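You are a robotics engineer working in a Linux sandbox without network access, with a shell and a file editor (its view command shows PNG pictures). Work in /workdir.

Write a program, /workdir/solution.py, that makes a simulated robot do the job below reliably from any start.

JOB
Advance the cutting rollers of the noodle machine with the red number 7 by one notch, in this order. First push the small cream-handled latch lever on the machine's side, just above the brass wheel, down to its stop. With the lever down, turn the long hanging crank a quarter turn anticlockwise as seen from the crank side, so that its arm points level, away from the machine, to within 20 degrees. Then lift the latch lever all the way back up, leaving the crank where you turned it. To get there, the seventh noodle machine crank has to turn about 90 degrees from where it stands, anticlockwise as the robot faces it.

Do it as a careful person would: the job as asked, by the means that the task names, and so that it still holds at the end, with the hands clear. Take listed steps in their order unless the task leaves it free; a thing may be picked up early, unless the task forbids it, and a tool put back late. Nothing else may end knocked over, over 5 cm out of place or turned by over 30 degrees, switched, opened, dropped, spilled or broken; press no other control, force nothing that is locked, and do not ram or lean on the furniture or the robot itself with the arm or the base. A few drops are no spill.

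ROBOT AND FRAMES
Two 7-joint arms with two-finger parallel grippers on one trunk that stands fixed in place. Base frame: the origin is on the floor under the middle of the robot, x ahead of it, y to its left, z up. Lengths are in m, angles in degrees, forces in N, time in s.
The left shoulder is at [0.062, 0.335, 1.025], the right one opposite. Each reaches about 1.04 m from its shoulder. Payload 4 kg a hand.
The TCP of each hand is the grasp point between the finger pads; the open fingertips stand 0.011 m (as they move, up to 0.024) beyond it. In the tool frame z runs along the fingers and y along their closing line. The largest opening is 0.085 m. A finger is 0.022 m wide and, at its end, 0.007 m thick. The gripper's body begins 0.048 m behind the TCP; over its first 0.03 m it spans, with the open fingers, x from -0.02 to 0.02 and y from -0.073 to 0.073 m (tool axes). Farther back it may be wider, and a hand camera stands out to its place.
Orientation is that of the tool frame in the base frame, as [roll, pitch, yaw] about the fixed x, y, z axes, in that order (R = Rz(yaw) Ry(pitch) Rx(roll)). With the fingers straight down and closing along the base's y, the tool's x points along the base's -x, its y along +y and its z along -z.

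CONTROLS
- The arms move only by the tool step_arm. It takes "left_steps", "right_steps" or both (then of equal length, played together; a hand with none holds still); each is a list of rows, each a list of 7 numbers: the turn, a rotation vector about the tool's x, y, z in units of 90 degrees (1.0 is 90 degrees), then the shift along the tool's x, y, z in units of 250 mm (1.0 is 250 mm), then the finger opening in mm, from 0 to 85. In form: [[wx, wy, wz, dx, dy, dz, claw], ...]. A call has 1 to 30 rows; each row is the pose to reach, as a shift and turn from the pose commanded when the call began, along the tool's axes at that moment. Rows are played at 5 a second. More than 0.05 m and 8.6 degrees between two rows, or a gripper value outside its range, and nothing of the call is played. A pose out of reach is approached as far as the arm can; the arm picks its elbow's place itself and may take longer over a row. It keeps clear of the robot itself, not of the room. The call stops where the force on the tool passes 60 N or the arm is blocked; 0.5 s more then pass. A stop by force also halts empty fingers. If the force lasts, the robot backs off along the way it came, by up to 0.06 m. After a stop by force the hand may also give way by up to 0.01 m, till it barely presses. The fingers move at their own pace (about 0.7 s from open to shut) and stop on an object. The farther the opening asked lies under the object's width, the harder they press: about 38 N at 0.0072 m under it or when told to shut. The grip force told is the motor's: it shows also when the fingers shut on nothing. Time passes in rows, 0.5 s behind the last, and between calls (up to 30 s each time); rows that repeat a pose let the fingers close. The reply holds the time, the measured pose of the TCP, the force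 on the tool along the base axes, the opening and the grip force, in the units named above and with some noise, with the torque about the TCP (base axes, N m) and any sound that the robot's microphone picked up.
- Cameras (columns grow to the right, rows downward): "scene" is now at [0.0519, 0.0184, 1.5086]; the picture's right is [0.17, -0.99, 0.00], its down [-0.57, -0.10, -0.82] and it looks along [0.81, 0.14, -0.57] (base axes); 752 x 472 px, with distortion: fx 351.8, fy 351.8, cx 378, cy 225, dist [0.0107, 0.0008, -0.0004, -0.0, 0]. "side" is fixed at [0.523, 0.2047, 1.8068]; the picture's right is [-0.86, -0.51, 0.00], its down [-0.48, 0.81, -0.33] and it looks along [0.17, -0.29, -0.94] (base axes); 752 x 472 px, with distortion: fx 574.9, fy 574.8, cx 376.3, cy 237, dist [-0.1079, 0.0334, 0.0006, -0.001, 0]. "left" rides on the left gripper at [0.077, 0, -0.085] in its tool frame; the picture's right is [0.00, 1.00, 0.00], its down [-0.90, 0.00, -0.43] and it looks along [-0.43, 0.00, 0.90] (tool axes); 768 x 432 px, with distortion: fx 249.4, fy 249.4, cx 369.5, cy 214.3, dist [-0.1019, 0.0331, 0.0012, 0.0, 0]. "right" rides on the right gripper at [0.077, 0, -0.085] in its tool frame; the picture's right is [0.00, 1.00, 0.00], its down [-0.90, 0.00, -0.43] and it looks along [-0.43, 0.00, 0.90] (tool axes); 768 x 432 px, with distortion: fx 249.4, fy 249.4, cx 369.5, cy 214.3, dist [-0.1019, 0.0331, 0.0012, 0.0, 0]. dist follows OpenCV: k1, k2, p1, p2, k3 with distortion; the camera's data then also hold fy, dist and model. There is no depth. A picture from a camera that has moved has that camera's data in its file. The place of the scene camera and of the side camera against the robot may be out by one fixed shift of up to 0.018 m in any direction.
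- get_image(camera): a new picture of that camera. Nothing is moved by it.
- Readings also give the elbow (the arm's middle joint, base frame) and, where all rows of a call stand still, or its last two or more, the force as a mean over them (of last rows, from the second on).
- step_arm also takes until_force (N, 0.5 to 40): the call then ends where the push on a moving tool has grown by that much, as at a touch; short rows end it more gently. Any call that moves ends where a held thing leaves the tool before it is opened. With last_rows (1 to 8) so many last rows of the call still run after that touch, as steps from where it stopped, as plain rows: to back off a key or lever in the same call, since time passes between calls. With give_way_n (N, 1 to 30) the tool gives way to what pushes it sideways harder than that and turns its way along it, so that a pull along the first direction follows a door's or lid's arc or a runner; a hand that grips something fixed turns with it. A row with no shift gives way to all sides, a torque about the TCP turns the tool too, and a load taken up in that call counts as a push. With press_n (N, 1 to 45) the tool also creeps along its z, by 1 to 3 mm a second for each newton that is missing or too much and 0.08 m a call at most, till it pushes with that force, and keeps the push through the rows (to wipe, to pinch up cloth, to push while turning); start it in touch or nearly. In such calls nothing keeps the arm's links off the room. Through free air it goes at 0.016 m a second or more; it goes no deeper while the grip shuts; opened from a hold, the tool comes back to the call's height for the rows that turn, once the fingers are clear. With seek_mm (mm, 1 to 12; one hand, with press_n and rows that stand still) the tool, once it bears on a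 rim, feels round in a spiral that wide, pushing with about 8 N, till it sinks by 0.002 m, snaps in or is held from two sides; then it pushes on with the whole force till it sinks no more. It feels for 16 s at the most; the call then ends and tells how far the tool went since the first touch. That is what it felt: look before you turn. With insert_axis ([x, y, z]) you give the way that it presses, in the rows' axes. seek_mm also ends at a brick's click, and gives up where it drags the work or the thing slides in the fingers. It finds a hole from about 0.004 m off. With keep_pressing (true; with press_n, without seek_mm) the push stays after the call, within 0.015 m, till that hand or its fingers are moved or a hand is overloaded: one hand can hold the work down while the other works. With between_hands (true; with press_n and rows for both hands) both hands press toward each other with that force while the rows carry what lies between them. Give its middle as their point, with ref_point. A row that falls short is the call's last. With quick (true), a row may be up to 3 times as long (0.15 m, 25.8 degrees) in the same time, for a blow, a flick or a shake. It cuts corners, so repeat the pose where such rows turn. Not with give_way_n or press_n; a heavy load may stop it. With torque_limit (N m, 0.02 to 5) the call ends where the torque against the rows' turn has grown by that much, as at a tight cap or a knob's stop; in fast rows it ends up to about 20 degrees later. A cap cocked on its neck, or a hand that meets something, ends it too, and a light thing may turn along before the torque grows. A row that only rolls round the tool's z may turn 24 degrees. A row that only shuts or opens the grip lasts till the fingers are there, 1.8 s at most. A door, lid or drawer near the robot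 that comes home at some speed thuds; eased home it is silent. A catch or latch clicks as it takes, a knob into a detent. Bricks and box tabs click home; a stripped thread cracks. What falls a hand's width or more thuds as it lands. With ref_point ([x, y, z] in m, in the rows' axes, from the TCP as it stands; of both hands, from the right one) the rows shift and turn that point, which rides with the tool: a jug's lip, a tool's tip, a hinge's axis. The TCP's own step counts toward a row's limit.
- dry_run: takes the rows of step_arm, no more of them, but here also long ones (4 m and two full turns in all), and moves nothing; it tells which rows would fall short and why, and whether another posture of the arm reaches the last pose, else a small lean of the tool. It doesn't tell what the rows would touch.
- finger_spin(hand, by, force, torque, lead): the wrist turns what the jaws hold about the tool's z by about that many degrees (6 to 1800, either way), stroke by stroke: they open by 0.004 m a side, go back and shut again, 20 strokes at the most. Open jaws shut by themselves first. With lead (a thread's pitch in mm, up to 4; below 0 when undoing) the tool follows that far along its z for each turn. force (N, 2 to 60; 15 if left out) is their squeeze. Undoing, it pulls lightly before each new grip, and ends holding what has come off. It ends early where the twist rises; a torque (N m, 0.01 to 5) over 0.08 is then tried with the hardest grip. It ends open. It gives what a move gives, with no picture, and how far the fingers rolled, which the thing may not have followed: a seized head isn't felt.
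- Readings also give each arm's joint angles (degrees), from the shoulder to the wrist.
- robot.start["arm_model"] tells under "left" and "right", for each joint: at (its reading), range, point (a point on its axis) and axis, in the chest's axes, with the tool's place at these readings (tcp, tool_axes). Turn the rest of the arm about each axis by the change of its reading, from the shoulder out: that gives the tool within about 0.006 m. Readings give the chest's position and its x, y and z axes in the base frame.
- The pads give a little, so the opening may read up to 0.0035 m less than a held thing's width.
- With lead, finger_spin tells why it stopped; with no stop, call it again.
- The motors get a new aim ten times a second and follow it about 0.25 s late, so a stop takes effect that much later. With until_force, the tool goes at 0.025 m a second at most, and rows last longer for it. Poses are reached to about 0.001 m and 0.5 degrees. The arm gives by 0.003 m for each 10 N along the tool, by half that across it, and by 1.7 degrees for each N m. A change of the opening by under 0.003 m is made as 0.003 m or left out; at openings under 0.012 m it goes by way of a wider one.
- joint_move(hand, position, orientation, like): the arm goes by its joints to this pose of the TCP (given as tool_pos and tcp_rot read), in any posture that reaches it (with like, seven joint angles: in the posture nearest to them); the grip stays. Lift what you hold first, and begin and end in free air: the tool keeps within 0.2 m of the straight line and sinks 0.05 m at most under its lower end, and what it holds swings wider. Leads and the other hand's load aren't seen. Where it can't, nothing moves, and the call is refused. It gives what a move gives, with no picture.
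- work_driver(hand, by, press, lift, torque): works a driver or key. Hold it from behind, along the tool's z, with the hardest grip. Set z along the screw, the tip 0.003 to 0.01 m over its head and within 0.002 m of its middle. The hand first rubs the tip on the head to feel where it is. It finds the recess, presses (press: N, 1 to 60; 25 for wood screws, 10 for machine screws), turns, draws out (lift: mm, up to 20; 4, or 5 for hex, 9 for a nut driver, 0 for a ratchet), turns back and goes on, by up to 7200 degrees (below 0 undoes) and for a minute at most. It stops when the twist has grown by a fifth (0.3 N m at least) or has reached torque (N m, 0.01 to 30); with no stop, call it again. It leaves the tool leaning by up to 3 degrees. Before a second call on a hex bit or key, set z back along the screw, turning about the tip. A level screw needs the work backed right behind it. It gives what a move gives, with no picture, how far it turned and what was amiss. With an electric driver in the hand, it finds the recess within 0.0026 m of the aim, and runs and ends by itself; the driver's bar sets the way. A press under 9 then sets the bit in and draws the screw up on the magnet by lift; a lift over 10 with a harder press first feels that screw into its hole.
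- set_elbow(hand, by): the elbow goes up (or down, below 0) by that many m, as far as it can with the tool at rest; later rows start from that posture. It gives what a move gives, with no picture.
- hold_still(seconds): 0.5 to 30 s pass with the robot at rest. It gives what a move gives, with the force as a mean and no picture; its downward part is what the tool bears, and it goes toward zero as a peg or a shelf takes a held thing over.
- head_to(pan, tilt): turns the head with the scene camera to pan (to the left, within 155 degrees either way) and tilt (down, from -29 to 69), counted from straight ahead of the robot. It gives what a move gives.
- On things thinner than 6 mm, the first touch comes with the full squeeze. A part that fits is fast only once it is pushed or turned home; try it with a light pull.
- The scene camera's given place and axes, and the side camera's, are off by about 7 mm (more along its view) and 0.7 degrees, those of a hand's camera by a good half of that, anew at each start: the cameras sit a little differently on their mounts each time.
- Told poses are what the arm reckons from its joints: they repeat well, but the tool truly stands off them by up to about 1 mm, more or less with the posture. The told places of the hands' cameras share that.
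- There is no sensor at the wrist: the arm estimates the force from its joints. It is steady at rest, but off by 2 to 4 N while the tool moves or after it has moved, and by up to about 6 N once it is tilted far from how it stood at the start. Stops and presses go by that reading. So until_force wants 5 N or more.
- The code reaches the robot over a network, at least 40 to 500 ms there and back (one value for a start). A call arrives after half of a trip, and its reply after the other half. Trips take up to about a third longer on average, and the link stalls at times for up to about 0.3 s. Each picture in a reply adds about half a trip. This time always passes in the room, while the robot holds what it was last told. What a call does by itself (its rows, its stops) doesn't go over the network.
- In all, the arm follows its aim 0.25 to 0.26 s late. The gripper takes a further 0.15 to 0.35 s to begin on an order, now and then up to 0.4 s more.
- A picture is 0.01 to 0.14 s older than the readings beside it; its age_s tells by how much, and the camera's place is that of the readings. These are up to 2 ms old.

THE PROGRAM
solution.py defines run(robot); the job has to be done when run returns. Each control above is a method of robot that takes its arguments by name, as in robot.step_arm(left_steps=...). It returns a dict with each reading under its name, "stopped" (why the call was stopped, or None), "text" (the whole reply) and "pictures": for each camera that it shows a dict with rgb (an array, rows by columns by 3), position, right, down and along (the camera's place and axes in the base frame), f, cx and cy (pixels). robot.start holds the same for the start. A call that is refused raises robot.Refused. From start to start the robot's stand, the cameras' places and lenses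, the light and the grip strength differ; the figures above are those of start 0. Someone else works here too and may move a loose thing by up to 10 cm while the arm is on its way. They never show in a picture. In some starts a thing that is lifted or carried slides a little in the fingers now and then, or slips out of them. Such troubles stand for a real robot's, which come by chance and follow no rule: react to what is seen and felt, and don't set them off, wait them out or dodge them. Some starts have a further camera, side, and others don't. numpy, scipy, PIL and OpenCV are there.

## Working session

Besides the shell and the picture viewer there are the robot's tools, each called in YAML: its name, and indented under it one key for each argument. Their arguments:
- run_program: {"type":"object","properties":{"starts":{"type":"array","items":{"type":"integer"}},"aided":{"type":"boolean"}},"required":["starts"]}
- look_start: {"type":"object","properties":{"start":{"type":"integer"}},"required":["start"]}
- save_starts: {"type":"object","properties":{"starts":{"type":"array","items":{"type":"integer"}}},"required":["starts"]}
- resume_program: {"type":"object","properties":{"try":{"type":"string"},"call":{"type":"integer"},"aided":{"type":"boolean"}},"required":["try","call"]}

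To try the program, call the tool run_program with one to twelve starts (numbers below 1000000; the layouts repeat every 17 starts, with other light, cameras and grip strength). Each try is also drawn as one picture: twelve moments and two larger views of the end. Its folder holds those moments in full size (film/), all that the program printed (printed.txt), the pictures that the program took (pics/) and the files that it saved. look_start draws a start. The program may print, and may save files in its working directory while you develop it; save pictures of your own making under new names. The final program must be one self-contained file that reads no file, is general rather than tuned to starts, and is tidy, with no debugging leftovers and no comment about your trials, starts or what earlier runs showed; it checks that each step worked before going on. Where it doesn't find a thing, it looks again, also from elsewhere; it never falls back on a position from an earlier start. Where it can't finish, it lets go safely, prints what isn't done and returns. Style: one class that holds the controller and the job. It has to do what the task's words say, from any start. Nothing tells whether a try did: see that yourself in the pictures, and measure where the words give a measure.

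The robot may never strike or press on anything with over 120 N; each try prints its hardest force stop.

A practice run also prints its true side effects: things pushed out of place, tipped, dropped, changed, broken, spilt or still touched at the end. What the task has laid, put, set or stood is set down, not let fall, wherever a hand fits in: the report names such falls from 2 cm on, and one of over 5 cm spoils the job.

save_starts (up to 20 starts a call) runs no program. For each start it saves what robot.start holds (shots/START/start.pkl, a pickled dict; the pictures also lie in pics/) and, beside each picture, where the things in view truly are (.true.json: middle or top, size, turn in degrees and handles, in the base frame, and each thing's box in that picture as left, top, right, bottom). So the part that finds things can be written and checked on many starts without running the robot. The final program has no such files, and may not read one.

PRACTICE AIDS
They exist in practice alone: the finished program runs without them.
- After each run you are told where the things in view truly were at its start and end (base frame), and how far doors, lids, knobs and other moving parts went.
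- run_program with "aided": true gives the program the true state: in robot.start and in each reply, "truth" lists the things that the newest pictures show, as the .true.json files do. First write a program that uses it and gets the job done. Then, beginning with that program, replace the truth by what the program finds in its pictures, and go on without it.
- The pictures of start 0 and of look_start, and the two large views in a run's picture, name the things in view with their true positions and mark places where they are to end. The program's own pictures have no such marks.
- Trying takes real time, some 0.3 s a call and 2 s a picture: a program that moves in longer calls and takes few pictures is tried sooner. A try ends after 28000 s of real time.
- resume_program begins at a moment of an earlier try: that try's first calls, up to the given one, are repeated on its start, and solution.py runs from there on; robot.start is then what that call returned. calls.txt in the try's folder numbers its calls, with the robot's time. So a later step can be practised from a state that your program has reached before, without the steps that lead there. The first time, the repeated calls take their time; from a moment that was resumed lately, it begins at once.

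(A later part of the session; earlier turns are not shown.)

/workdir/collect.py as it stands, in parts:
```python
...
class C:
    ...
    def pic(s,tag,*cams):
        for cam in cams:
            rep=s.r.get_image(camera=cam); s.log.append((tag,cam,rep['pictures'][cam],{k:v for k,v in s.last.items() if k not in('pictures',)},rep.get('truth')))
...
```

run_program:
  starts: [1,2,3,4,5,6]
  aided: true

```text
start 1: the program ran to its end; ended at 107 s after 60 calls; force stops 0; side effects: none; picture: runs/004_start1/film.png
truly, at the start (base frame, m): seventh noodle machine slitter lever middle [0.869, 0.085, 1.062], turned to 0.0 degrees (shut 0.0, open 40.0); seventh noodle machine crank middle [0.86, -0.17, 0.988], turned to 0.0 degrees (shut 0.0, open 360.0)
truly, at the end (base frame, m): seventh noodle machine slitter lever middle [0.869, 0.085, 1.062], turned to 0.0 degrees (shut 0.0, open 40.0); seventh noodle machine crank middle [0.86, -0.272, 1.091], turned to 90.5 degrees (shut 0.0, open 360.0); seventh noodle machine idler gear middle [0.897, -0.127, 1.118], turned to 77.8 degrees (shut 0.0, open 360.0); seventh noodle machine crank side gap knob middle [0.942, 0.188, 1.178], turned to 0.0 degrees (shut 0.0, open 180.0); seventh noodle machine feed roller middle [0.992, -0.039, 1.135], turned to -30.2 degrees (shut 0.0, open 360.0); seventh noodle machine slitting roller middle [1.009, 0.076, 1.064], turned to -38.0 degrees (shut 0.0, open 360.0); seventh noodle machine back roller middle [1.005, 0.046, 1.135], turned to 30.2 degrees (shut 0.0, open 360.0); seventh noodle machine gear side gap knob middle [1.058, 0.188, 1.178], turned to 0.0 degrees (shut 0.0, open 180.0)
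truly, parts that move: seventh noodle machine slitter lever turns from 0 (shut) to 40 (open) degrees: 0 at the start, 0 to 40 on the way, 0 at the end; seventh noodle machine crank turns from 0 (shut) to 360 (open) degrees: 0 at the start, 0 to 90.5 on the way, 90.5 at the end; seventh noodle machine crank side gap knob turns from 0 (shut) to 180 (open) degrees: 0 at the start, 0 to 0 on the way, 0 at the end; seventh noodle machine slitting roller turns from 0 (shut) to 360 (open) degrees: -0 at the start, -38 to -0 on the way, -38 at the end; seventh noodle machine back roller turns from 0 (shut) to 360 (open) degrees: 0 at the start, 0 to 30.2 on the way, 30.2 at the end; seventh noodle machine idler gear turns from 0 (shut) to 360 (open) degrees: 0 at the start, 0 to 77.8 on the way, 77.8 at the end; seventh noodle machine gear side gap knob turns from 0 (shut) to 180 (open) degrees: 0 at the start, 0 to 0 on the way, 0 at the end; seventh noodle machine feed roller turns from 0 (shut) to 360 (open) degrees: -0 at the start, -30.2 to -0 on the way, -30.2 at the end
.4 lead 1.2 Ft 2.1 F [-0.5  1.6 -1.4] 0.0227 23.5 False [40.0, 29.5]
  right goal 44.4 meas 44.1 lead 1.7 Ft 4.4 F [ 1.2  3.3 -2.9] 0.0227 23.9 False [40.0, 44.2]
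  right goal 59.1 meas 58.9 lead 2.8 Ft 5.8 F [ 0.7  2.2 -5.4] 0.0227 23.9 False [40.0, 58.8]
  right goal 73.9 meas 74.2 lead 3.2 Ft 4.6 F [ 0.7  1.8 -4.3] 0.0227 23.9 False [40.0, 74.0]
  right goal 89.2 meas 90.1 lead 2.5 Ft 5.8 F [-2.  -0.3 -5.8] 0.0227 24.1 False [40.0, 90.0]
go right [ 0.1 -0.   1.6] 0.3 0.0227 23.6 [-2.4, 0.8, -0.6] [39.6, 48.6, 50.1, 106.3, -19.1, -44.4, 67.5] [40.0, 90.5]
go right [ 0.  -0.4  0.3] 0.1 0.0496 0.0 [-2.2, -0.1, 2.0] [39.6, 48.9, 50.1, 106.3, -19.2, -44.7, 67.5] [40.0, 90.5]
go right [-0.5 -0.6  0.3] 0.1 0.0496 0.1 [-0.9, -1.6, 1.8] [45.0, 43.3, 51.7, 121.7, -18.2, -53.9, 67.3] [40.0, 90.5]
go left [-0.5  0.3  0.2] 0.1 0.0451 0.2 [-1.1, -2.2, 2.7] [9.2, 41.3, 5.4, 115.7, 21.4, -69.4, -11.5] [40.0, 90.5]
go left [0.3 0.2 0.2] 0.3 0.0451 0.0 [1.0, -1.3, 2.5] [1.6, 62.1, -47.7, 102.2, -21.7, -84.4, -82.6] [40.0, 90.5]
go left [0.3 0.5 0.1] 0.3 0.0451 0.0 [1.0, -2.3, 1.9] [1.5, 65.4, -45.7, 87.0, -19.8, -71.6, -79.5] [40.0, 90.5]
go left [0.2 0.5 0.3] 0.2 0.0196 23.8 [0.5, -2.1, 2.2] [1.5, 65.3, -45.8, 87.1, -19.7, -71.6, -79.6] [39.7, 90.5]
  left goal 30.0 meas 30.1 lead 0.0 Ft 0.4 F [ 1.8  0.3 -0.6] 0.0199 24.0 False [30.8, 90.5]
  left goal 20.1 meas 20.2 lead 0.1 Ft 0.8 F [ 0.7  1.1 -1.3] 0.0199 23.9 False [20.9, 90.5]
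  left goal 10.2 meas 10.3 lead 0.3 Ft 2.5 F [ 1.6  2.1 -2.9] 0.0199 23.7 False [10.8, 90.5]
  left goal 0.3 meas -0.2 lead 0.3 Ft 1.7 F [ 1.5 -0.9 -1.7] 0.0196 24.1 True [0.2, 90.5]
  left goal 0.0 meas -0.4 lead 2.7 Ft 5.7 F [ 1.3 -1.2 -5.7] 0.0196 24.1 False [-0.0, 90.5]
  left goal 0.0 meas -0.5 lead 5.2 Ft 11.0 F [  0.6  -1.4 -11. ] 0.0196 24.1 False [-0.0, 90.5]
go left [ 0.1  0.4 -0.1] 0.5 0.0196 23.6 [1.2, -3.8, -4.4] [5.8, 54.5, -32.7, 88.7, -26.8, -63.1, -48.5] [-0.0, 90.5]
go left [0.1 0.4 0. ] 0.4 0.0451 0.0 [1.6, -1.4, 2.9] [5.9, 54.4, -32.5, 88.7, -26.8, -63.1, -48.1] [0.0, 90.5]
go left [0.3 0.2 0.3] 0.1 0.0451 0.0 [2.3, -1.9, 3.5] [6.1, 49.8, -35.0, 104.0, -28.2, -74.5, -52.3] [0.0, 90.5]
go right [ 0.2 -0.2  0.3] 0.2 0.0496 0.0 [0.2, 1.1, 2.5] [38.8, 25.0, 44.9, 122.4, 12.1, -37.9, 64.5] [0.0, 90.5]
go left [-0.2  0.2 -0.2] 0.1 0.0851 0.1 [1.3, -2.6, 1.5] [5.8, 16.4, -10.6, 126.6, -10.4, -38.5, 9.5] [0.0, 90.5]
go right [ 0.1  0.1 -0.3] 0.2 0.0851 0.1 [-1.1, -0.5, 3.8] [27.1, 15.9, 15.1, 127.2, -2.5, -37.4, -2.6] [0.0, 90.5]

start 2: the program ran to its end; ended at 95 s after 60 calls; force stops 0; side effects: none; picture: runs/004_start2/film.png
truly, at the start (base frame, m): seventh noodle machine slitter lever middle [0.819, 0.085, 1.062], turned to 0.0 degrees (shut 0.0, open 40.0); seventh noodle machine crank middle [0.81, -0.17, 0.988], turned to 0.0 degrees (shut 0.0, open 360.0)
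truly, at the end (base frame, m): seventh noodle machine slitter lever middle [0.819, 0.085, 1.062], turned to 0.0 degrees (shut 0.0, open 40.0); seventh noodle machine crank middle [0.81, -0.272, 1.09], turned to 89.8 degrees (shut 0.0, open 360.0); seventh noodle machine idler gear middle [0.847, -0.127, 1.118], turned to 77.2 degrees (shut 0.0, open 360.0); seventh noodle machine crank side gap knob middle [0.892, 0.188, 1.178], turned to 0.0 degrees (shut 0.0, open 180.0); seventh noodle machine feed roller middle [0.942, -0.039, 1.135], turned to -29.9 degrees (shut 0.0, open 360.0); seventh noodle machine slitting roller middle [0.959, 0.076, 1.064], turned to -37.7 degrees (shut 0.0, open 360.0); seventh noodle machine back roller middle [0.955, 0.046, 1.135], turned to 29.9 degrees (shut 0.0, open 360.0); seventh noodle machine gear side gap knob middle [1.008, 0.188, 1.178], turned to 0.0 degrees (shut 0.0, open 180.0)
truly, parts that move: seventh noodle machine slitter lever turns from 0 (shut) to 40 (open) degrees: 0 at the start, 0 to 40 on the way, 0 at the end; seventh noodle machine crank turns from 0 (shut) to 360 (open) degrees: 0 at the start, -0.3 to 89.8 on the way, 89.8 at the end; seventh noodle machine crank side gap knob turns from 0 (shut) to 180 (open) degrees: 0 at the start, 0 to 0 on the way, 0 at the end; seventh noodle machine slitting roller turns from 0 (shut) to 360 (open) degrees: -0 at the start, -37.7 to 0.1 on the way, -37.7 at the end; seventh noodle machine back roller turns from 0 (shut) to 360 (open) degrees: 0 at the start, -0.1 to 29.9 on the way, 29.9 at the end; seventh noodle machine idler gear turns from 0 (shut) to 360 (open) degrees: 0 at the start, -0.2 to 77.2 on the way, 77.2 at the end; seventh noodle machine gear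 side gap knob turns from 0 (shut) to 180 (open) degrees: 0 at the start, 0 to 0 on the way, 0 at the end; seventh noodle machine feed roller turns from 0 (shut) to 360 (open) degrees: -0 at the start, -29.9 to 0.1 on the way, -29.9 at the end
.6 Ft 8.5 F [ 3.7  6.9 -5. ] 0.0229 28.0 False [40.0, 29.4]
  right goal 44.5 meas 44.4 lead 1.5 Ft 8.0 F [ 1.3  6.2 -5.1] 0.0229 27.7 False [40.0, 44.4]
  right goal 59.4 meas 59.4 lead 1.8 Ft 8.1 F [ 2.9  6.6 -5.5] 0.0229 27.8 False [40.0, 59.5]
  right goal 74.4 meas 74.4 lead 1.9 Ft 7.2 F [ 1.3  6.2 -5.7] 0.0229 28.1 False [40.0, 74.6]
  right goal 89.4 meas 89.4 lead 1.8 Ft 6.6 F [ 1.9  3.8 -6.6] 0.0229 28.2 False [40.0, 89.7]
go right [0.1 0.7 0.2] 0.2 0.0229 28.1 [-4.0, 3.9, -4.3] [36.0, 41.1, 39.2, 115.8, -21.9, -53.5, 77.2] [40.0, 89.8]
go right [ 0.   0.2 -0.2] 0.2 0.0495 0.0 [-4.7, 2.4, -1.9] [35.9, 41.1, 39.1, 115.8, -21.9, -53.6, 77.2] [40.0, 89.8]
go right [ 0.   0.5 -0.2] 0.2 0.0495 0.1 [-4.3, 3.4, -3.0] [40.4, 35.7, 40.0, 130.4, -21.9, -62.7, 76.6] [40.0, 89.8]
go left [ 0.3 -0.2  0.6] 0.1 0.0451 0.1 [0.8, -0.5, -1.8] [5.8, 38.8, -0.6, 124.9, 19.3, -74.3, -4.8] [40.0, 89.8]
go left [ 0.2  0.2 -0.3] 0.2 0.0451 0.0 [0.3, 0.3, 0.4] [-0.9, 65.3, -56.3, 110.8, -19.9, -95.4, -77.9] [40.0, 89.8]
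go left [ 0.8  0.4 -0.6] 0.1 0.0451 0.0 [-1.0, -2.3, -2.5] [-2.3, 67.6, -55.0, 96.7, -17.0, -81.9, -74.7] [40.0, 89.8]
go left [ 0.   0.2 -0.2] 0.2 0.02 27.3 [-1.6, 0.0, -2.1] [-2.3, 67.5, -55.0, 96.9, -17.0, -82.0, -74.8] [39.9, 89.8]
  left goal 30.0 meas 29.8 lead 0.0 Ft 1.7 F [ 0.3  0.4 -2.2] 0.02 27.3 False [30.5, 89.8]
  left goal 19.8 meas 19.9 lead 0.0 Ft -0.5 F [-0.6  0.5  0.3] 0.02 27.2 False [20.3, 89.8]
  left goal 9.9 meas 10.1 lead 0.1 Ft 3.3 F [ 1.7 -0.4 -3.3] 0.0196 27.7 False [10.4, 89.8]
  left goal 0.1 meas 0.2 lead 0.5 Ft 1.7 F [ 0.7 -1.2 -1.7] 0.0196 27.6 True [0.2, 89.8]
  left goal 0.0 meas -0.0 lead 3.6 Ft 8.3 F [ 0.5 -1.4 -8.3] 0.0196 27.8 False [-0.0, 89.8]
  left goal 0.0 meas -0.1 lead 6.6 Ft 13.2 F [ -0.6  -0.3 -13.2] 0.0196 27.8 False [-0.0, 89.8]
go left [-0.1  0.4  0. ] 0.3 0.0196 27.5 [-2.6, 0.0, -9.5] [1.1, 54.5, -42.9, 98.4, -25.5, -73.0, -44.8] [-0.0, 89.8]
go left [-0.1  0.5  0.2] 0.3 0.0451 0.1 [-0.7, -0.4, -1.6] [1.1, 54.5, -42.9, 98.4, -25.5, -73.0, -44.8] [0.0, 89.8]
go left [0.5 0.1 0.4] 0.1 0.0451 0.1 [0.8, -1.2, -2.0] [2.9, 50.6, -44.1, 112.4, -28.6, -84.7, -49.3] [0.0, 89.8]
go right [0.2 0.  0.1] 0.2 0.0495 0.1 [-3.5, 2.2, -0.6] [35.3, 17.8, 36.8, 130.8, 4.4, -40.8, 76.7] [0.0, 89.8]
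go left [-0.5  0.3 -0.1] 0.3 0.0851 0.0 [0.0, 0.9, -2.1] [-2.4, 12.3, -23.0, 134.0, -16.7, -42.4, 14.8] [0.0, 89.8]
go right [-0.5  0.4 -0.3] 0.2 0.0851 0.1 [-3.9, 4.1, -0.8] [28.7, 10.6, 12.9, 134.9, -8.3, -40.4, 2.5] [0.0, 89.8]

start 3: the program ran to its end; ended at 93 s after 60 calls; force stops 0; side effects: none; picture: runs/004_start3/film.png
truly, at the start (base frame, m): seventh noodle machine slitter lever middle [0.769, 0.085, 1.062], turned to 0.0 degrees (shut 0.0, open 40.0); seventh noodle machine crank middle [0.76, -0.17, 0.988], turned to 0.0 degrees (shut 0.0, open 360.0)
truly, at the end (base frame, m): seventh noodle machine slitter lever middle [0.769, 0.085, 1.062], turned to 0.0 degrees (shut 0.0, open 40.0); seventh noodle machine crank middle [0.76, -0.272, 1.091], turned to 90.4 degrees (shut 0.0, open 360.0); seventh noodle machine idler gear middle [0.797, -0.128, 1.118], turned to 77.7 degrees (shut 0.0, open 360.0); seventh noodle machine crank side gap knob middle [0.842, 0.188, 1.178], turned to 0.0 degrees (shut 0.0, open 180.0); seventh noodle machine feed roller middle [0.892, -0.039, 1.135], turned to -30.1 degrees (shut 0.0, open 360.0); seventh noodle machine slitting roller middle [0.909, 0.076, 1.064], turned to -38.0 degrees (shut 0.0, open 360.0); seventh noodle machine back roller middle [0.905, 0.046, 1.135], turned to 30.1 degrees (shut 0.0, open 360.0); seventh noodle machine gear side gap knob middle [0.958, 0.188, 1.178], turned to 0.0 degrees (shut 0.0, open 180.0)
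truly, parts that move: seventh noodle machine slitter lever turns from 0 (shut) to 40 (open) degrees: 0 at the start, 0 to 40 on the way, 0 at the end; seventh noodle machine crank turns from 0 (shut) to 360 (open) degrees: 0 at the start, -0.3 to 90.4 on the way, 90.4 at the end; seventh noodle machine crank side gap knob turns from 0 (shut) to 180 (open) degrees: 0 at the start, 0 to 0 on the way, 0 at the end; seventh noodle machine slitting roller turns from 0 (shut) to 360 (open) degrees: -0 at the start, -38 to 0.1 on the way, -38 at the end; seventh noodle machine back roller turns from 0 (shut) to 360 (open) degrees: 0 at the start, -0.1 to 30.1 on the way, 30.1 at the end; seventh noodle machine idler gear turns from 0 (shut) to 360 (open) degrees: 0 at the start, -0.3 to 77.7 on the way, 77.7 at the end; seventh noodle machine gear side gap knob turns from 0 (shut) to 180 (open) degrees: 0 at the start, 0 to 0 on the way, 0 at the end; seventh noodle machine feed roller turns from 0 (shut) to 360 (open) degrees: -0 at the start, -30.1 to 0.1 on the way, -30.1 at the end
. ] 0.0228 38.0 False [40.0, 29.3]
  right goal 44.7 meas 44.6 lead 1.0 Ft 6.1 F [ 0.4  3.3 -5.4] 0.0228 37.8 False [40.0, 44.3]
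  right goal 59.6 meas 59.8 lead 1.3 Ft 6.7 F [ 1.2  0.  -7.8] 0.0228 37.4 False [40.0, 59.6]
  right goal 74.8 meas 75.0 lead 0.8 Ft 6.2 F [ 1.5 -2.1 -7. ] 0.0228 37.8 False [40.0, 74.8]
  right goal 90.0 meas 90.1 lead 0.1 Ft 6.8 F [-0.1 -3.3 -6.8] 0.0228 37.8 False [40.0, 90.0]
go right [-0.2 -0.7  0.3] 0.6 0.0228 38.1 [-0.4, -3.2, -11.0] [35.5, 36.2, 34.6, 124.8, -23.6, -60.7, 80.8] [40.0, 90.1]
go right [ 0.1 -0.1  0.1] 0.2 0.0505 0.1 [0.9, -0.6, -4.4] [35.3, 36.1, 34.6, 124.9, -22.8, -60.6, 80.8] [40.0, 90.4]
go right [-0.4 -0.   0.6] 0.2 0.0505 0.0 [0.5, -0.7, -4.3] [39.5, 31.2, 35.0, 139.0, -23.7, -69.9, 79.9] [40.0, 90.4]
go left [ 0.1  0.4 -0.6] 0.2 0.0448 0.1 [-1.1, -0.1, -5.2] [6.6, 37.2, -1.0, 134.1, 17.7, -81.5, -1.8] [40.0, 90.4]
go left [-0.4 -0.   0.2] 0.1 0.0448 0.1 [-1.6, 2.7, -2.4] [0.1, 67.0, -60.3, 118.4, -20.7, -105.7, -78.2] [40.0, 90.4]
go left [-0.4 -0.2 -0.4] 0.1 0.0448 0.0 [-2.6, 2.1, -2.8] [-2.8, 68.1, -58.7, 105.7, -17.0, -91.4, -74.9] [40.0, 90.4]
go left [-0.2  0.1  0.2] 0.3 0.0201 37.9 [-2.8, 2.6, -2.7] [-2.8, 68.0, -58.7, 105.7, -17.1, -91.3, -74.8] [40.0, 90.4]
  left goal 30.0 meas 30.3 lead 0.0 Ft 4.9 F [ 3.1 -1.7 -4.7] 0.0198 37.7 False [30.1, 90.4]
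  left goal 20.3 meas 20.8 lead 0.4 Ft 5.8 F [ 3.1 -3.6 -4.8] 0.0198 37.6 False [20.4, 90.4]
  left goal 10.8 meas 11.2 lead 1.0 Ft 5.4 F [ 2.5 -3.8 -4.7] 0.0198 37.4 False [10.8, 90.4]
  left goal 1.2 meas 0.8 lead 1.6 Ft 6.4 F [ 4.3 -3.8 -6.3] 0.0198 37.9 True [0.5, 90.4]
  left goal 0.0 meas 0.2 lead 4.0 Ft 11.7 F [  3.4  -2.5 -11.7] 0.0198 38.1 False [-0.0, 90.4]
  left goal 0.0 meas 0.2 lead 7.3 Ft 18.6 F [  2.8  -1.6 -18.6] 0.0198 38.1 False [-0.0, 90.4]
go left [-0.1 -0.2 -0.1] 0.5 0.0198 37.6 [0.8, 1.3, -10.7] [-0.7, 54.0, -48.4, 107.4, -26.0, -81.6, -44.1] [-0.0, 90.4]
go left [-0.2 -0.2  0. ] 0.5 0.0448 0.0 [0.8, 1.7, -3.5] [-0.7, 54.0, -48.4, 107.4, -26.0, -81.6, -44.1] [0.0, 90.4]
go left [-0.1  0.4  0.1] 0.1 0.0448 0.0 [-0.4, 0.3, -1.8] [2.5, 50.9, -49.9, 120.3, -30.8, -94.0, -48.7] [0.0, 90.4]
go right [ 0.5 -0.3  0.2] 0.2 0.0505 0.1 [1.6, -1.2, -3.3] [35.7, 11.7, 33.9, 138.7, -1.0, -43.4, 83.9] [0.0, 90.4]
go left [-0.5  1.  -0.1] 0.2 0.0847 0.0 [0.7, 2.2, -4.0] [-9.8, 7.5, -33.6, 141.0, -20.1, -44.7, 15.1] [0.0, 90.4]
go right [-0.2  0.4 -0.3] 0.2 0.0851 0.0 [0.3, -0.5, -3.5] [36.2, 5.1, 15.7, 142.1, -14.8, -42.4, 6.7] [0.0, 90.4]

start 4: the program ran to its end; ended at 106 s after 60 calls; force stops 0; side effects: none; picture: runs/004_start4/film.png
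truly, at the start (base frame, m): seventh noodle machine slitter lever middle [0.869, 0.085, 1.062], turned to 0.0 degrees (shut 0.0, open 40.0); seventh noodle machine crank middle [0.86, -0.17, 0.988], turned to 0.0 degrees (shut 0.0, open 360.0)
truly, at the end (base frame, m): seventh noodle machine slitter lever middle [0.869, 0.085, 1.062], turned to 0.0 degrees (shut 0.0, open 40.0); seventh noodle machine crank middle [0.86, -0.272, 1.091], turned to 90.5 degrees (shut 0.0, open 360.0); seventh noodle machine idler gear middle [0.897, -0.128, 1.118], turned to 77.8 degrees (shut 0.0, open 360.0); seventh noodle machine crank side gap knob middle [0.942, 0.188, 1.178], turned to 0.0 degrees (shut 0.0, open 180.0); seventh noodle machine feed roller middle [0.992, -0.039, 1.135], turned to -30.2 degrees (shut 0.0, open 360.0); seventh noodle machine slitting roller middle [1.009, 0.076, 1.064], turned to -38.0 degrees (shut 0.0, open 360.0); seventh noodle machine back roller middle [1.005, 0.046, 1.135], turned to 30.2 degrees (shut 0.0, open 360.0); seventh noodle machine gear side gap knob middle [1.058, 0.188, 1.178], turned to 0.0 degrees (shut 0.0, open 180.0)
truly, parts that move: seventh noodle machine slitter lever turns from 0 (shut) to 40 (open) degrees: 0 at the start, 0 to 40 on the way, 0 at the end; seventh noodle machine crank turns from 0 (shut) to 360 (open) degrees: 0 at the start, 0 to 90.5 on the way, 90.5 at the end; seventh noodle machine crank side gap knob turns from 0 (shut) to 180 (open) degrees: 0 at the start, 0 to 0 on the way, 0 at the end; seventh noodle machine slitting roller turns from 0 (shut) to 360 (open) degrees: -0 at the start, -38 to -0 on the way, -38 at the end; seventh noodle machine back roller turns from 0 (shut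) to 360 (open) degrees: 0 at the start, 0 to 30.2 on the way, 30.2 at the end; seventh noodle machine idler gear turns from 0 (shut) to 360 (open) degrees: 0 at the start, 0 to 77.8 on the way, 77.8 at the end; seventh noodle machine gear side gap knob turns from 0 (shut) to 180 (open) degrees: 0 at the start, 0 to 0 on the way, 0 at the end; seventh noodle machine feed roller turns from 0 (shut) to 360 (open) degrees: -0 at the start, -30.2 to -0 on the way, -30.2 at the end
as 29.4 lead 0.9 Ft 7.3 F [ 0.5  6.7 -3. ] 0.0228 37.2 False [40.0, 29.2]
  right goal 44.4 meas 44.4 lead 2.0 Ft 6.1 F [ 1.1  4.7 -3.9] 0.0228 36.9 False [40.0, 44.2]
  right goal 59.4 meas 59.4 lead 1.9 Ft 6.8 F [ 0.2  4.3 -5.3] 0.0228 36.6 False [40.0, 59.3]
  right goal 74.4 meas 74.5 lead 1.8 Ft 5.5 F [ 0.3  4.3 -4.5] 0.0228 36.0 False [40.0, 74.4]
  right goal 89.5 meas 90.0 lead 1.6 Ft 7.8 F [-0.2  0.8 -7.8] 0.0228 37.0 False [40.0, 90.0]
go right [-0.2  0.1  0.4] 0.3 0.0228 36.9 [1.3, -0.4, -6.0] [39.9, 48.9, 50.4, 106.3, -19.1, -44.4, 67.1] [40.0, 90.1]
go right [-0.3  0.1  0.1] 0.1 0.0505 0.0 [1.1, 0.0, 0.2] [39.9, 49.1, 50.4, 106.4, -19.2, -44.6, 67.1] [40.0, 90.5]
go right [-0.3 -0.  -0.1] 0.1 0.0505 0.0 [1.3, -0.1, -0.6] [45.3, 43.5, 52.0, 121.7, -18.2, -53.8, 66.9] [40.0, 90.5]
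go left [-0.1  0.5 -0.2] 0.2 0.0448 0.0 [4.3, 0.2, -0.7] [9.6, 41.6, 6.1, 115.6, 21.5, -69.9, -11.8] [40.0, 90.5]
go left [0.2 0.2 0.3] 0.4 0.0448 0.0 [1.5, 1.4, -2.1] [1.3, 62.3, -48.4, 102.2, -21.7, -84.4, -82.5] [40.0, 90.5]
go left [0.5 0.1 0.1] 0.3 0.0448 0.0 [2.2, 2.0, -1.8] [1.3, 65.6, -46.4, 86.9, -19.7, -71.6, -79.5] [40.0, 90.5]
go left [0.4 0.2 0.4] 0.3 0.0198 37.0 [3.6, 1.5, -1.0] [1.3, 65.6, -46.4, 87.0, -19.7, -71.6, -79.5] [40.0, 90.5]
  left goal 30.0 meas 29.9 lead 0.0 Ft 1.3 F [-1.7  2.5 -2.9] 0.0198 36.5 False [30.5, 90.5]
  left goal 19.9 meas 19.8 lead 0.0 Ft 2.0 F [-0.6  0.8 -2.4] 0.0198 36.7 False [20.5, 90.5]
  left goal 9.8 meas 9.4 lead 0.0 Ft 0.5 F [-0.2  2.8 -1. ] 0.0198 36.3 False [10.1, 90.5]
  left goal 0.0 meas -0.3 lead 0.0 Ft 3.1 F [ 1.   2.1 -3.1] 0.0198 37.2 True [0.5, 90.5]
  left goal 0.0 meas -0.7 lead 2.6 Ft 5.6 F [ 1.3  1.4 -5.6] 0.0198 36.9 False [0.1, 90.5]
  left goal 0.0 meas -1.1 lead 4.7 Ft 7.6 F [ 0.7  1.7 -7.6] 0.0198 36.7 False [-0.0, 90.5]
go left [0.3 0.5 0. ] 0.8 0.0201 37.0 [4.7, 3.6, -6.5] [5.6, 54.5, -33.0, 88.7, -26.6, -63.1, -48.1] [-0.0, 90.5]
go left [-0.6  0.4  0.5] 0.1 0.0448 0.1 [1.8, -0.6, -2.8] [5.6, 54.4, -32.8, 88.9, -26.3, -63.1, -47.8] [0.0, 90.5]
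go left [-0.3  0.2  0. ] 0.1 0.0448 0.1 [3.0, 3.0, -2.1] [6.4, 49.6, -34.4, 104.2, -28.2, -74.4, -52.9] [0.0, 90.5]
go right [-0.1  0.2  0.3] 0.1 0.0505 0.0 [1.0, 1.1, -1.2] [39.0, 25.0, 45.3, 122.5, 12.3, -37.9, 64.0] [0.0, 90.5]
go left [-0.2 -0.5  0. ] 0.1 0.0847 0.0 [1.5, 0.8, -0.2] [5.7, 16.3, -11.0, 126.4, -11.0, -38.2, 10.2] [0.0, 90.5]
go right [-0.5 -0.2 -0.6] 0.2 0.0851 0.1 [-0.2, 0.5, -0.6] [27.1, 15.9, 15.4, 127.4, -1.7, -37.8, -3.5] [0.0, 90.5]

start 5: the program ran to its end; ended at 92 s after 60 calls; force stops 0; side effects: none; picture: runs/004_start5/film.png
truly, at the start (base frame, m): seventh noodle machine slitter lever middle [0.819, 0.085, 1.062], turned to 0.0 degrees (shut 0.0, open 40.0); seventh noodle machine crank middle [0.81, -0.17, 0.988], turned to 0.0 degrees (shut 0.0, open 360.0)
truly, at the end (base frame, m): seventh noodle machine slitter lever middle [0.819, 0.085, 1.062], turned to 0.0 degrees (shut 0.0, open 40.0); seventh noodle machine crank middle [0.81, -0.272, 1.09], turned to 90.2 degrees (shut 0.0, open 360.0); seventh noodle machine idler gear middle [0.847, -0.127, 1.118], turned to 77.6 degrees (shut 0.0, open 360.0); seventh noodle machine crank side gap knob middle [0.892, 0.188, 1.178], turned to 0.0 degrees (shut 0.0, open 180.0); seventh noodle machine feed roller middle [0.942, -0.039, 1.135], turned to -30.1 degrees (shut 0.0, open 360.0); seventh noodle machine slitting roller middle [0.959, 0.076, 1.064], turned to -37.9 degrees (shut 0.0, open 360.0); seventh noodle machine back roller middle [0.955, 0.046, 1.135], turned to 30.1 degrees (shut 0.0, open 360.0); seventh noodle machine gear side gap knob middle [1.008, 0.188, 1.178], turned to 0.0 degrees (shut 0.0, open 180.0)
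truly, parts that move: seventh noodle machine slitter lever turns from 0 (shut) to 40 (open) degrees: 0 at the start, 0 to 40 on the way, 0 at the end; seventh noodle machine crank turns from 0 (shut) to 360 (open) degrees: 0 at the start, 0 to 90.2 on the way, 90.2 at the end; seventh noodle machine crank side gap knob turns from 0 (shut) to 180 (open) degrees: 0 at the start, 0 to 0 on the way, 0 at the end; seventh noodle machine slitting roller turns from 0 (shut) to 360 (open) degrees: -0 at the start, -37.9 to -0 on the way, -37.9 at the end; seventh noodle machine back roller turns from 0 (shut) to 360 (open) degrees: 0 at the start, 0 to 30.1 on the way, 30.1 at the end; seventh noodle machine idler gear turns from 0 (shut) to 360 (open) degrees: 0 at the start, 0 to 77.6 on the way, 77.6 at the end; seventh noodle machine gear side gap knob turns from 0 (shut) to 180 (open) degrees: 0 at the start, 0 to 0 on the way, 0 at the end; seventh noodle machine feed roller turns from 0 (shut) to 360 (open) degrees: -0 at the start, -30.1 to -0 on the way, -30.1 at the end
0.6  3.6 -1.9] 0.0227 23.0 False [40.0, 29.7]
  right goal 44.8 meas 44.7 lead 0.7 Ft 3.2 F [-2.3  1.8 -2.8] 0.0227 24.5 False [40.0, 44.7]
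  right goal 59.7 meas 59.8 lead 0.8 Ft 4.7 F [-1.4  1.  -4.9] 0.0227 23.4 False [40.0, 59.7]
  right goal 74.8 meas 75.0 lead 0.6 Ft 3.0 F [-2.  -0.9 -3.3] 0.0227 23.1 False [40.0, 75.0]
  right goal 90.0 meas 90.0 lead 0.1 Ft 4.6 F [-1.4 -1.3 -4.6] 0.0227 24.1 False [40.0, 90.0]
go right [ 0.3 -0.4  0.5] 0.2 0.0227 23.7 [-0.2, -0.1, -4.8] [36.1, 41.0, 39.3, 115.7, -22.2, -53.4, 77.7] [40.0, 90.2]
go right [ 0.2 -0.5  0.6] 0.2 0.0496 0.0 [-0.8, -0.8, 0.1] [36.1, 41.0, 39.3, 115.6, -22.2, -53.4, 77.7] [40.0, 90.2]
go right [-0.4  0.   1. ] 0.2 0.0496 0.0 [0.2, -0.1, 0.1] [40.7, 35.4, 40.2, 130.4, -22.2, -62.5, 77.1] [40.0, 90.2]
go left [ 0.5 -0.2  0.1] 0.1 0.0451 0.1 [-3.1, -1.3, -2.0] [6.0, 39.1, -0.4, 124.9, 19.3, -74.8, -4.9] [40.0, 90.2]
go left [ 0.6  0.2 -0.3] 0.3 0.0451 0.1 [-1.8, 0.2, -1.8] [-1.1, 65.4, -56.6, 110.7, -19.8, -95.2, -78.6] [40.0, 90.2]
go left [0.2 0.1 0.1] 0.3 0.0451 0.0 [-2.2, -1.1, -4.4] [-2.4, 67.6, -55.2, 96.8, -17.0, -81.7, -75.4] [40.0, 90.2]
go left [0.1 0.2 0.4] 0.2 0.0196 20.6 [-1.9, -0.9, -4.2] [-2.4, 67.6, -55.2, 96.8, -17.0, -81.8, -75.4] [40.0, 90.2]
  left goal 30.0 meas 30.4 lead 0.0 Ft -0.1 F [-0.1  0.1  0.1] 0.0196 20.6 False [30.5, 90.2]
  left goal 20.4 meas 20.3 lead 0.5 Ft 2.8 F [ 1.2 -0.5 -2.8] 0.0196 21.0 False [20.4, 90.2]
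  left goal 10.3 meas 10.4 lead 0.4 Ft 1.7 F [-0.5  0.1 -1.7] 0.0196 20.8 False [10.3, 90.2]
  left goal 0.4 meas 0.3 lead 0.5 Ft 3.5 F [ 1.4  1.  -3.5] 0.0196 21.2 True [0.3, 90.2]
  left goal 0.0 meas -0.0 lead 3.4 Ft 8.5 F [ 1.2  0.9 -8.5] 0.0196 20.6 False [-0.0, 90.2]
  left goal 0.0 meas -0.1 lead 6.4 Ft 13.4 F [  0.5   0.7 -13.4] 0.0196 21.5 False [-0.0, 90.2]
go left [0.3 0.2 0. ] 0.6 0.0196 20.6 [-1.1, -0.1, -10.9] [0.7, 54.8, -43.7, 98.3, -25.6, -73.0, -44.3] [-0.0, 90.2]
go left [ 0.4  0.2 -0.1] 0.2 0.0451 0.2 [-0.3, -0.1, -1.4] [0.9, 55.0, -43.3, 98.3, -25.1, -73.6, -44.3] [0.0, 90.2]
go left [-0.6 -0.1  0.4] 0.3 0.0451 0.0 [-0.9, -1.3, -3.1] [2.6, 50.8, -44.8, 112.4, -28.7, -84.9, -48.5] [0.0, 90.2]
go right [-0.3 -0.5 -0.1] 0.2 0.0496 0.1 [-1.5, 0.5, -0.6] [35.4, 17.8, 36.9, 130.9, 4.1, -40.8, 76.8] [0.0, 90.2]
go left [-0.3  0.2  0. ] 0.2 0.0851 0.1 [-3.1, 0.1, -2.8] [-2.9, 12.4, -23.7, 134.0, -16.9, -42.3, 14.8] [0.0, 90.2]
go right [-0.1 -0.3  0.1] 0.3 0.0851 0.1 [0.7, 0.6, -0.1] [28.1, 10.5, 12.6, 134.8, -7.4, -40.0, 1.7] [0.0, 90.2]

start 6: the program ran to its end; ended at 119 s after 60 calls; force stops 0; side effects: none; picture: runs/004_start6/film.png
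truly, at the start (base frame, m): seventh noodle machine slitter lever middle [0.869, 0.085, 1.062], turned to 0.0 degrees (shut 0.0, open 40.0); seventh noodle machine crank middle [0.86, -0.17, 0.988], turned to 0.0 degrees (shut 0.0, open 360.0)
truly, at the end (base frame, m): seventh noodle machine slitter lever middle [0.869, 0.085, 1.062], turned to 0.0 degrees (shut 0.0, open 40.0); seventh noodle machine crank middle [0.86, -0.272, 1.09], turned to 89.8 degrees (shut 0.0, open 360.0); seventh noodle machine idler gear middle [0.897, -0.127, 1.118], turned to 77.2 degrees (shut 0.0, open 360.0); seventh noodle machine crank side gap knob middle [0.942, 0.188, 1.178], turned to 0.0 degrees (shut 0.0, open 180.0); seventh noodle machine feed roller middle [0.992, -0.039, 1.135], turned to -29.9 degrees (shut 0.0, open 360.0); seventh noodle machine slitting roller middle [1.009, 0.076, 1.064], turned to -37.7 degrees (shut 0.0, open 360.0); seventh noodle machine back roller middle [1.005, 0.046, 1.135], turned to 29.9 degrees (shut 0.0, open 360.0); seventh noodle machine gear side gap knob middle [1.058, 0.188, 1.178], turned to 0.0 degrees (shut 0.0, open 180.0)
truly, parts that move: seventh noodle machine slitter lever turns from 0 (shut) to 40 (open) degrees: 0 at the start, 0 to 40 on the way, 0 at the end; seventh noodle machine crank turns from 0 (shut) to 360 (open) degrees: 0 at the start, 0 to 89.8 on the way, 89.8 at the end; seventh noodle machine crank side gap knob turns from 0 (shut) to 180 (open) degrees: 0 at the start, 0 to 0 on the way, 0 at the end; seventh noodle machine slitting roller turns from 0 (shut) to 360 (open) degrees: -0 at the start, -37.7 to -0 on the way, -37.7 at the end; seventh noodle machine back roller turns from 0 (shut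) to 360 (open) degrees: 0 at the start, 0 to 29.9 on the way, 29.9 at the end; seventh noodle machine idler gear turns from 0 (shut) to 360 (open) degrees: 0 at the start, 0 to 77.2 on the way, 77.2 at the end; seventh noodle machine gear side gap knob turns from 0 (shut) to 180 (open) degrees: 0 at the start, 0 to 0 on the way, 0 at the end; seventh noodle machine feed roller turns from 0 (shut) to 360 (open) degrees: -0 at the start, -29.9 to -0 on the way, -29.9 at the end
d 0.7 Ft 4.7 F [ 0.8  4.2 -2.2] 0.0229 31.8 False [40.0, 29.8]
  right goal 44.5 meas 44.5 lead 1.6 Ft 5.3 F [ 1.7  5.1 -2.4] 0.0229 31.5 False [40.0, 44.7]
  right goal 59.5 meas 59.6 lead 1.6 Ft 5.5 F [ 1.1  4.1 -4. ] 0.0229 31.8 False [40.0, 59.8]
  right goal 74.6 meas 74.9 lead 1.3 Ft 4.4 F [-0.2  3.9 -3.5] 0.0229 31.7 False [40.0, 75.0]
  right goal 89.9 meas 89.6 lead 0.3 Ft 5.7 F [ 1.3  2.5 -5.7] 0.0229 31.7 False [40.0, 89.6]
go right [0.1 0.4 0.4] 0.2 0.0229 31.7 [1.1, -1.0, -1.6] [39.9, 49.2, 50.6, 106.3, -18.9, -44.5, 66.5] [40.0, 89.8]
go right [ 0.1  0.2 -0.3] 0.3 0.0508 0.0 [2.6, -1.3, 0.9] [39.9, 49.3, 50.6, 106.3, -18.9, -44.7, 66.5] [40.0, 89.8]
go right [-0.2 -0.3 -0.1] 0.3 0.0508 0.0 [1.6, -1.6, 3.0] [44.8, 43.3, 51.3, 121.7, -18.2, -54.1, 67.1] [40.0, 89.8]
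go left [-0.1 -0.5 -0.5] 0.3 0.0448 0.0 [0.1, -0.3, -1.3] [9.6, 41.7, 5.6, 115.8, 20.7, -70.0, -11.3] [40.0, 89.8]
go left [-0.5 -0.1 -0.6] 0.4 0.0448 0.1 [1.1, -1.4, 0.2] [1.7, 62.4, -47.9, 102.2, -21.6, -84.8, -83.3] [40.0, 89.8]
go left [-0.1  0.3 -0.5] 0.3 0.0448 0.0 [-1.6, -0.9, -0.8] [1.6, 65.6, -45.9, 87.0, -19.6, -71.9, -80.3] [40.0, 89.8]
go left [-0.2  0.3 -0.1] 0.1 0.0196 31.9 [-1.9, -1.1, 0.1] [1.5, 65.5, -45.9, 87.1, -19.4, -71.8, -80.3] [40.0, 89.8]
  left goal 30.0 meas 30.5 lead 0.0 Ft 1.6 F [ 1.1  0.9 -2.4] 0.02 32.1 False [30.5, 89.8]
  left goal 20.5 meas 21.0 lead 0.6 Ft 3.6 F [ 0.   0.3 -4. ] 0.0196 31.5 False [20.8, 89.8]
  left goal 11.0 meas 11.2 lead 1.2 Ft 5.9 F [-0.4  1.5 -6.3] 0.0196 31.2 False [11.0, 89.8]
  left goal 1.2 meas 0.7 lead 1.5 Ft 4.6 F [ 0.5  2.  -4.6] 0.0196 31.6 True [0.4, 89.8]
  left goal 0.0 meas 0.4 lead 3.9 Ft 9.6 F [ 0.   0.8 -9.6] 0.0196 32.1 False [-0.0, 89.8]
  left goal 0.0 meas 0.3 lead 7.4 Ft 14.6 F [ -0.5   0.6 -14.6] 0.0196 32.1 False [-0.0, 89.8]
go left [-0.3  0.4 -0. ] 0.5 0.0196 32.0 [-2.0, -0.8, -5.6] [5.8, 54.4, -32.6, 88.8, -26.8, -62.9, -48.7] [-0.0, 89.8]
go left [-0.3 -0.7  0.3] 0.1 0.0448 0.0 [-2.0, -0.6, 1.0] [5.9, 54.7, -32.6, 88.7, -26.4, -63.4, -49.1] [0.0, 89.8]
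go left [ 0.2 -0.4  0. ] 0.3 0.0448 0.0 [-0.1, -0.9, 1.1] [6.1, 49.9, -35.2, 104.0, -28.3, -74.5, -52.4] [0.0, 89.8]
go right [0.  0.4 0. ] 0.3 0.0508 0.0 [1.9, -2.3, 2.4] [38.7, 25.0, 44.8, 122.5, 12.1, -38.0, 64.7] [0.0, 89.8]
go left [-0.2  0.3 -0.4] 0.1 0.0848 0.0 [-1.1, 0.0, -1.0] [5.5, 16.3, -10.7, 126.5, -10.0, -38.2, 9.2] [0.0, 89.8]
go right [0.3 0.2 0.2] 0.1 0.0851 0.1 [0.7, -1.3, 0.6] [26.9, 15.8, 15.0, 127.1, -2.4, -37.2, -2.6] [0.0, 89.8]
```

```bash
cd /workdir; cat > geo.py <<'E'
import numpy as np, pickle, cv2, glob
from scipy.spatial.transform import Rotation as Rot
def load(pat='runs/004_start*'):
    return {d:pickle.load(open(d+'/log.pkl','rb')) for d in sorted(glob.glob(pat))}
def axes(pic): return np.array([pic['right'],pic['down'],pic['along']])
def project(pic,P):
    c=(np.asarray(P)-pic['position'])@axes(pic).T
    x,y=c[...,0]/c[...,2],c[...,1]/c[...,2]; k1,k2,p1,p2,k3=pic['dist']; r=x*x+y*y; g=1+r*(k1+r*(k2+r*k3))
    return np.stack([pic['f']*(x*g+2*p1*x*y+p2*(r+2*x*x))+pic['cx'],pic['fy']*(y*g+p1*(r+2*y*y)+2*p2*x*y)+pic['cy']],-1)
def ortho(pic,x,y0,y1,z0,z1,res):
    Y,Z=np.meshgrid(np.arange(y0,y1,-res),np.arange(z0,z1,-res))
    uv=project(pic,np.stack([np.full_like(Y,x),Y,Z],-1)).astype(np.float32)
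    return cv2.remap(pic['rgb'],uv[...,0],uv[...,1],cv2.INTER_CUBIC)
E
python3 -c "
from geo import *
D=load()
X,log=D['runs/004_start2']
print([(t,c) for t,c,*_ in log])
ims=[]
for t,c,pic,*_ in log:
    if t in('v0','v1','v2','v3','v5'):
        im=ortho(pic,X,.16,-.22,1.16,.90,.0006).copy(); cv2.putText(im,t+c,(5,20),0,.7,(0,255,0),2); ims.append(im)
m=np.vstack([np.hstack(ims[i*3:i*3+3]) for i in range(3)])
cv2.imwrite('tmp/a.png',m[...,::-1]); print(ims[0].shape)
"
```

```text
[('v0', 'scene'), ('v1', 'left'), ('v1', 'right'), ('v2', 'left'), ('v2', 'right'), ('v3', 'left'), ('v3', 'right'), ('v4', 'left'), ('v4', 'scene'), ('v5', 'left'), ('v5', 'right'), ('v5', 'scene'), ('v6', 'left'), ('v7', 'left'), ('v7', 'right'), ('v7', 'scene')]
(434, 634, 3)
```

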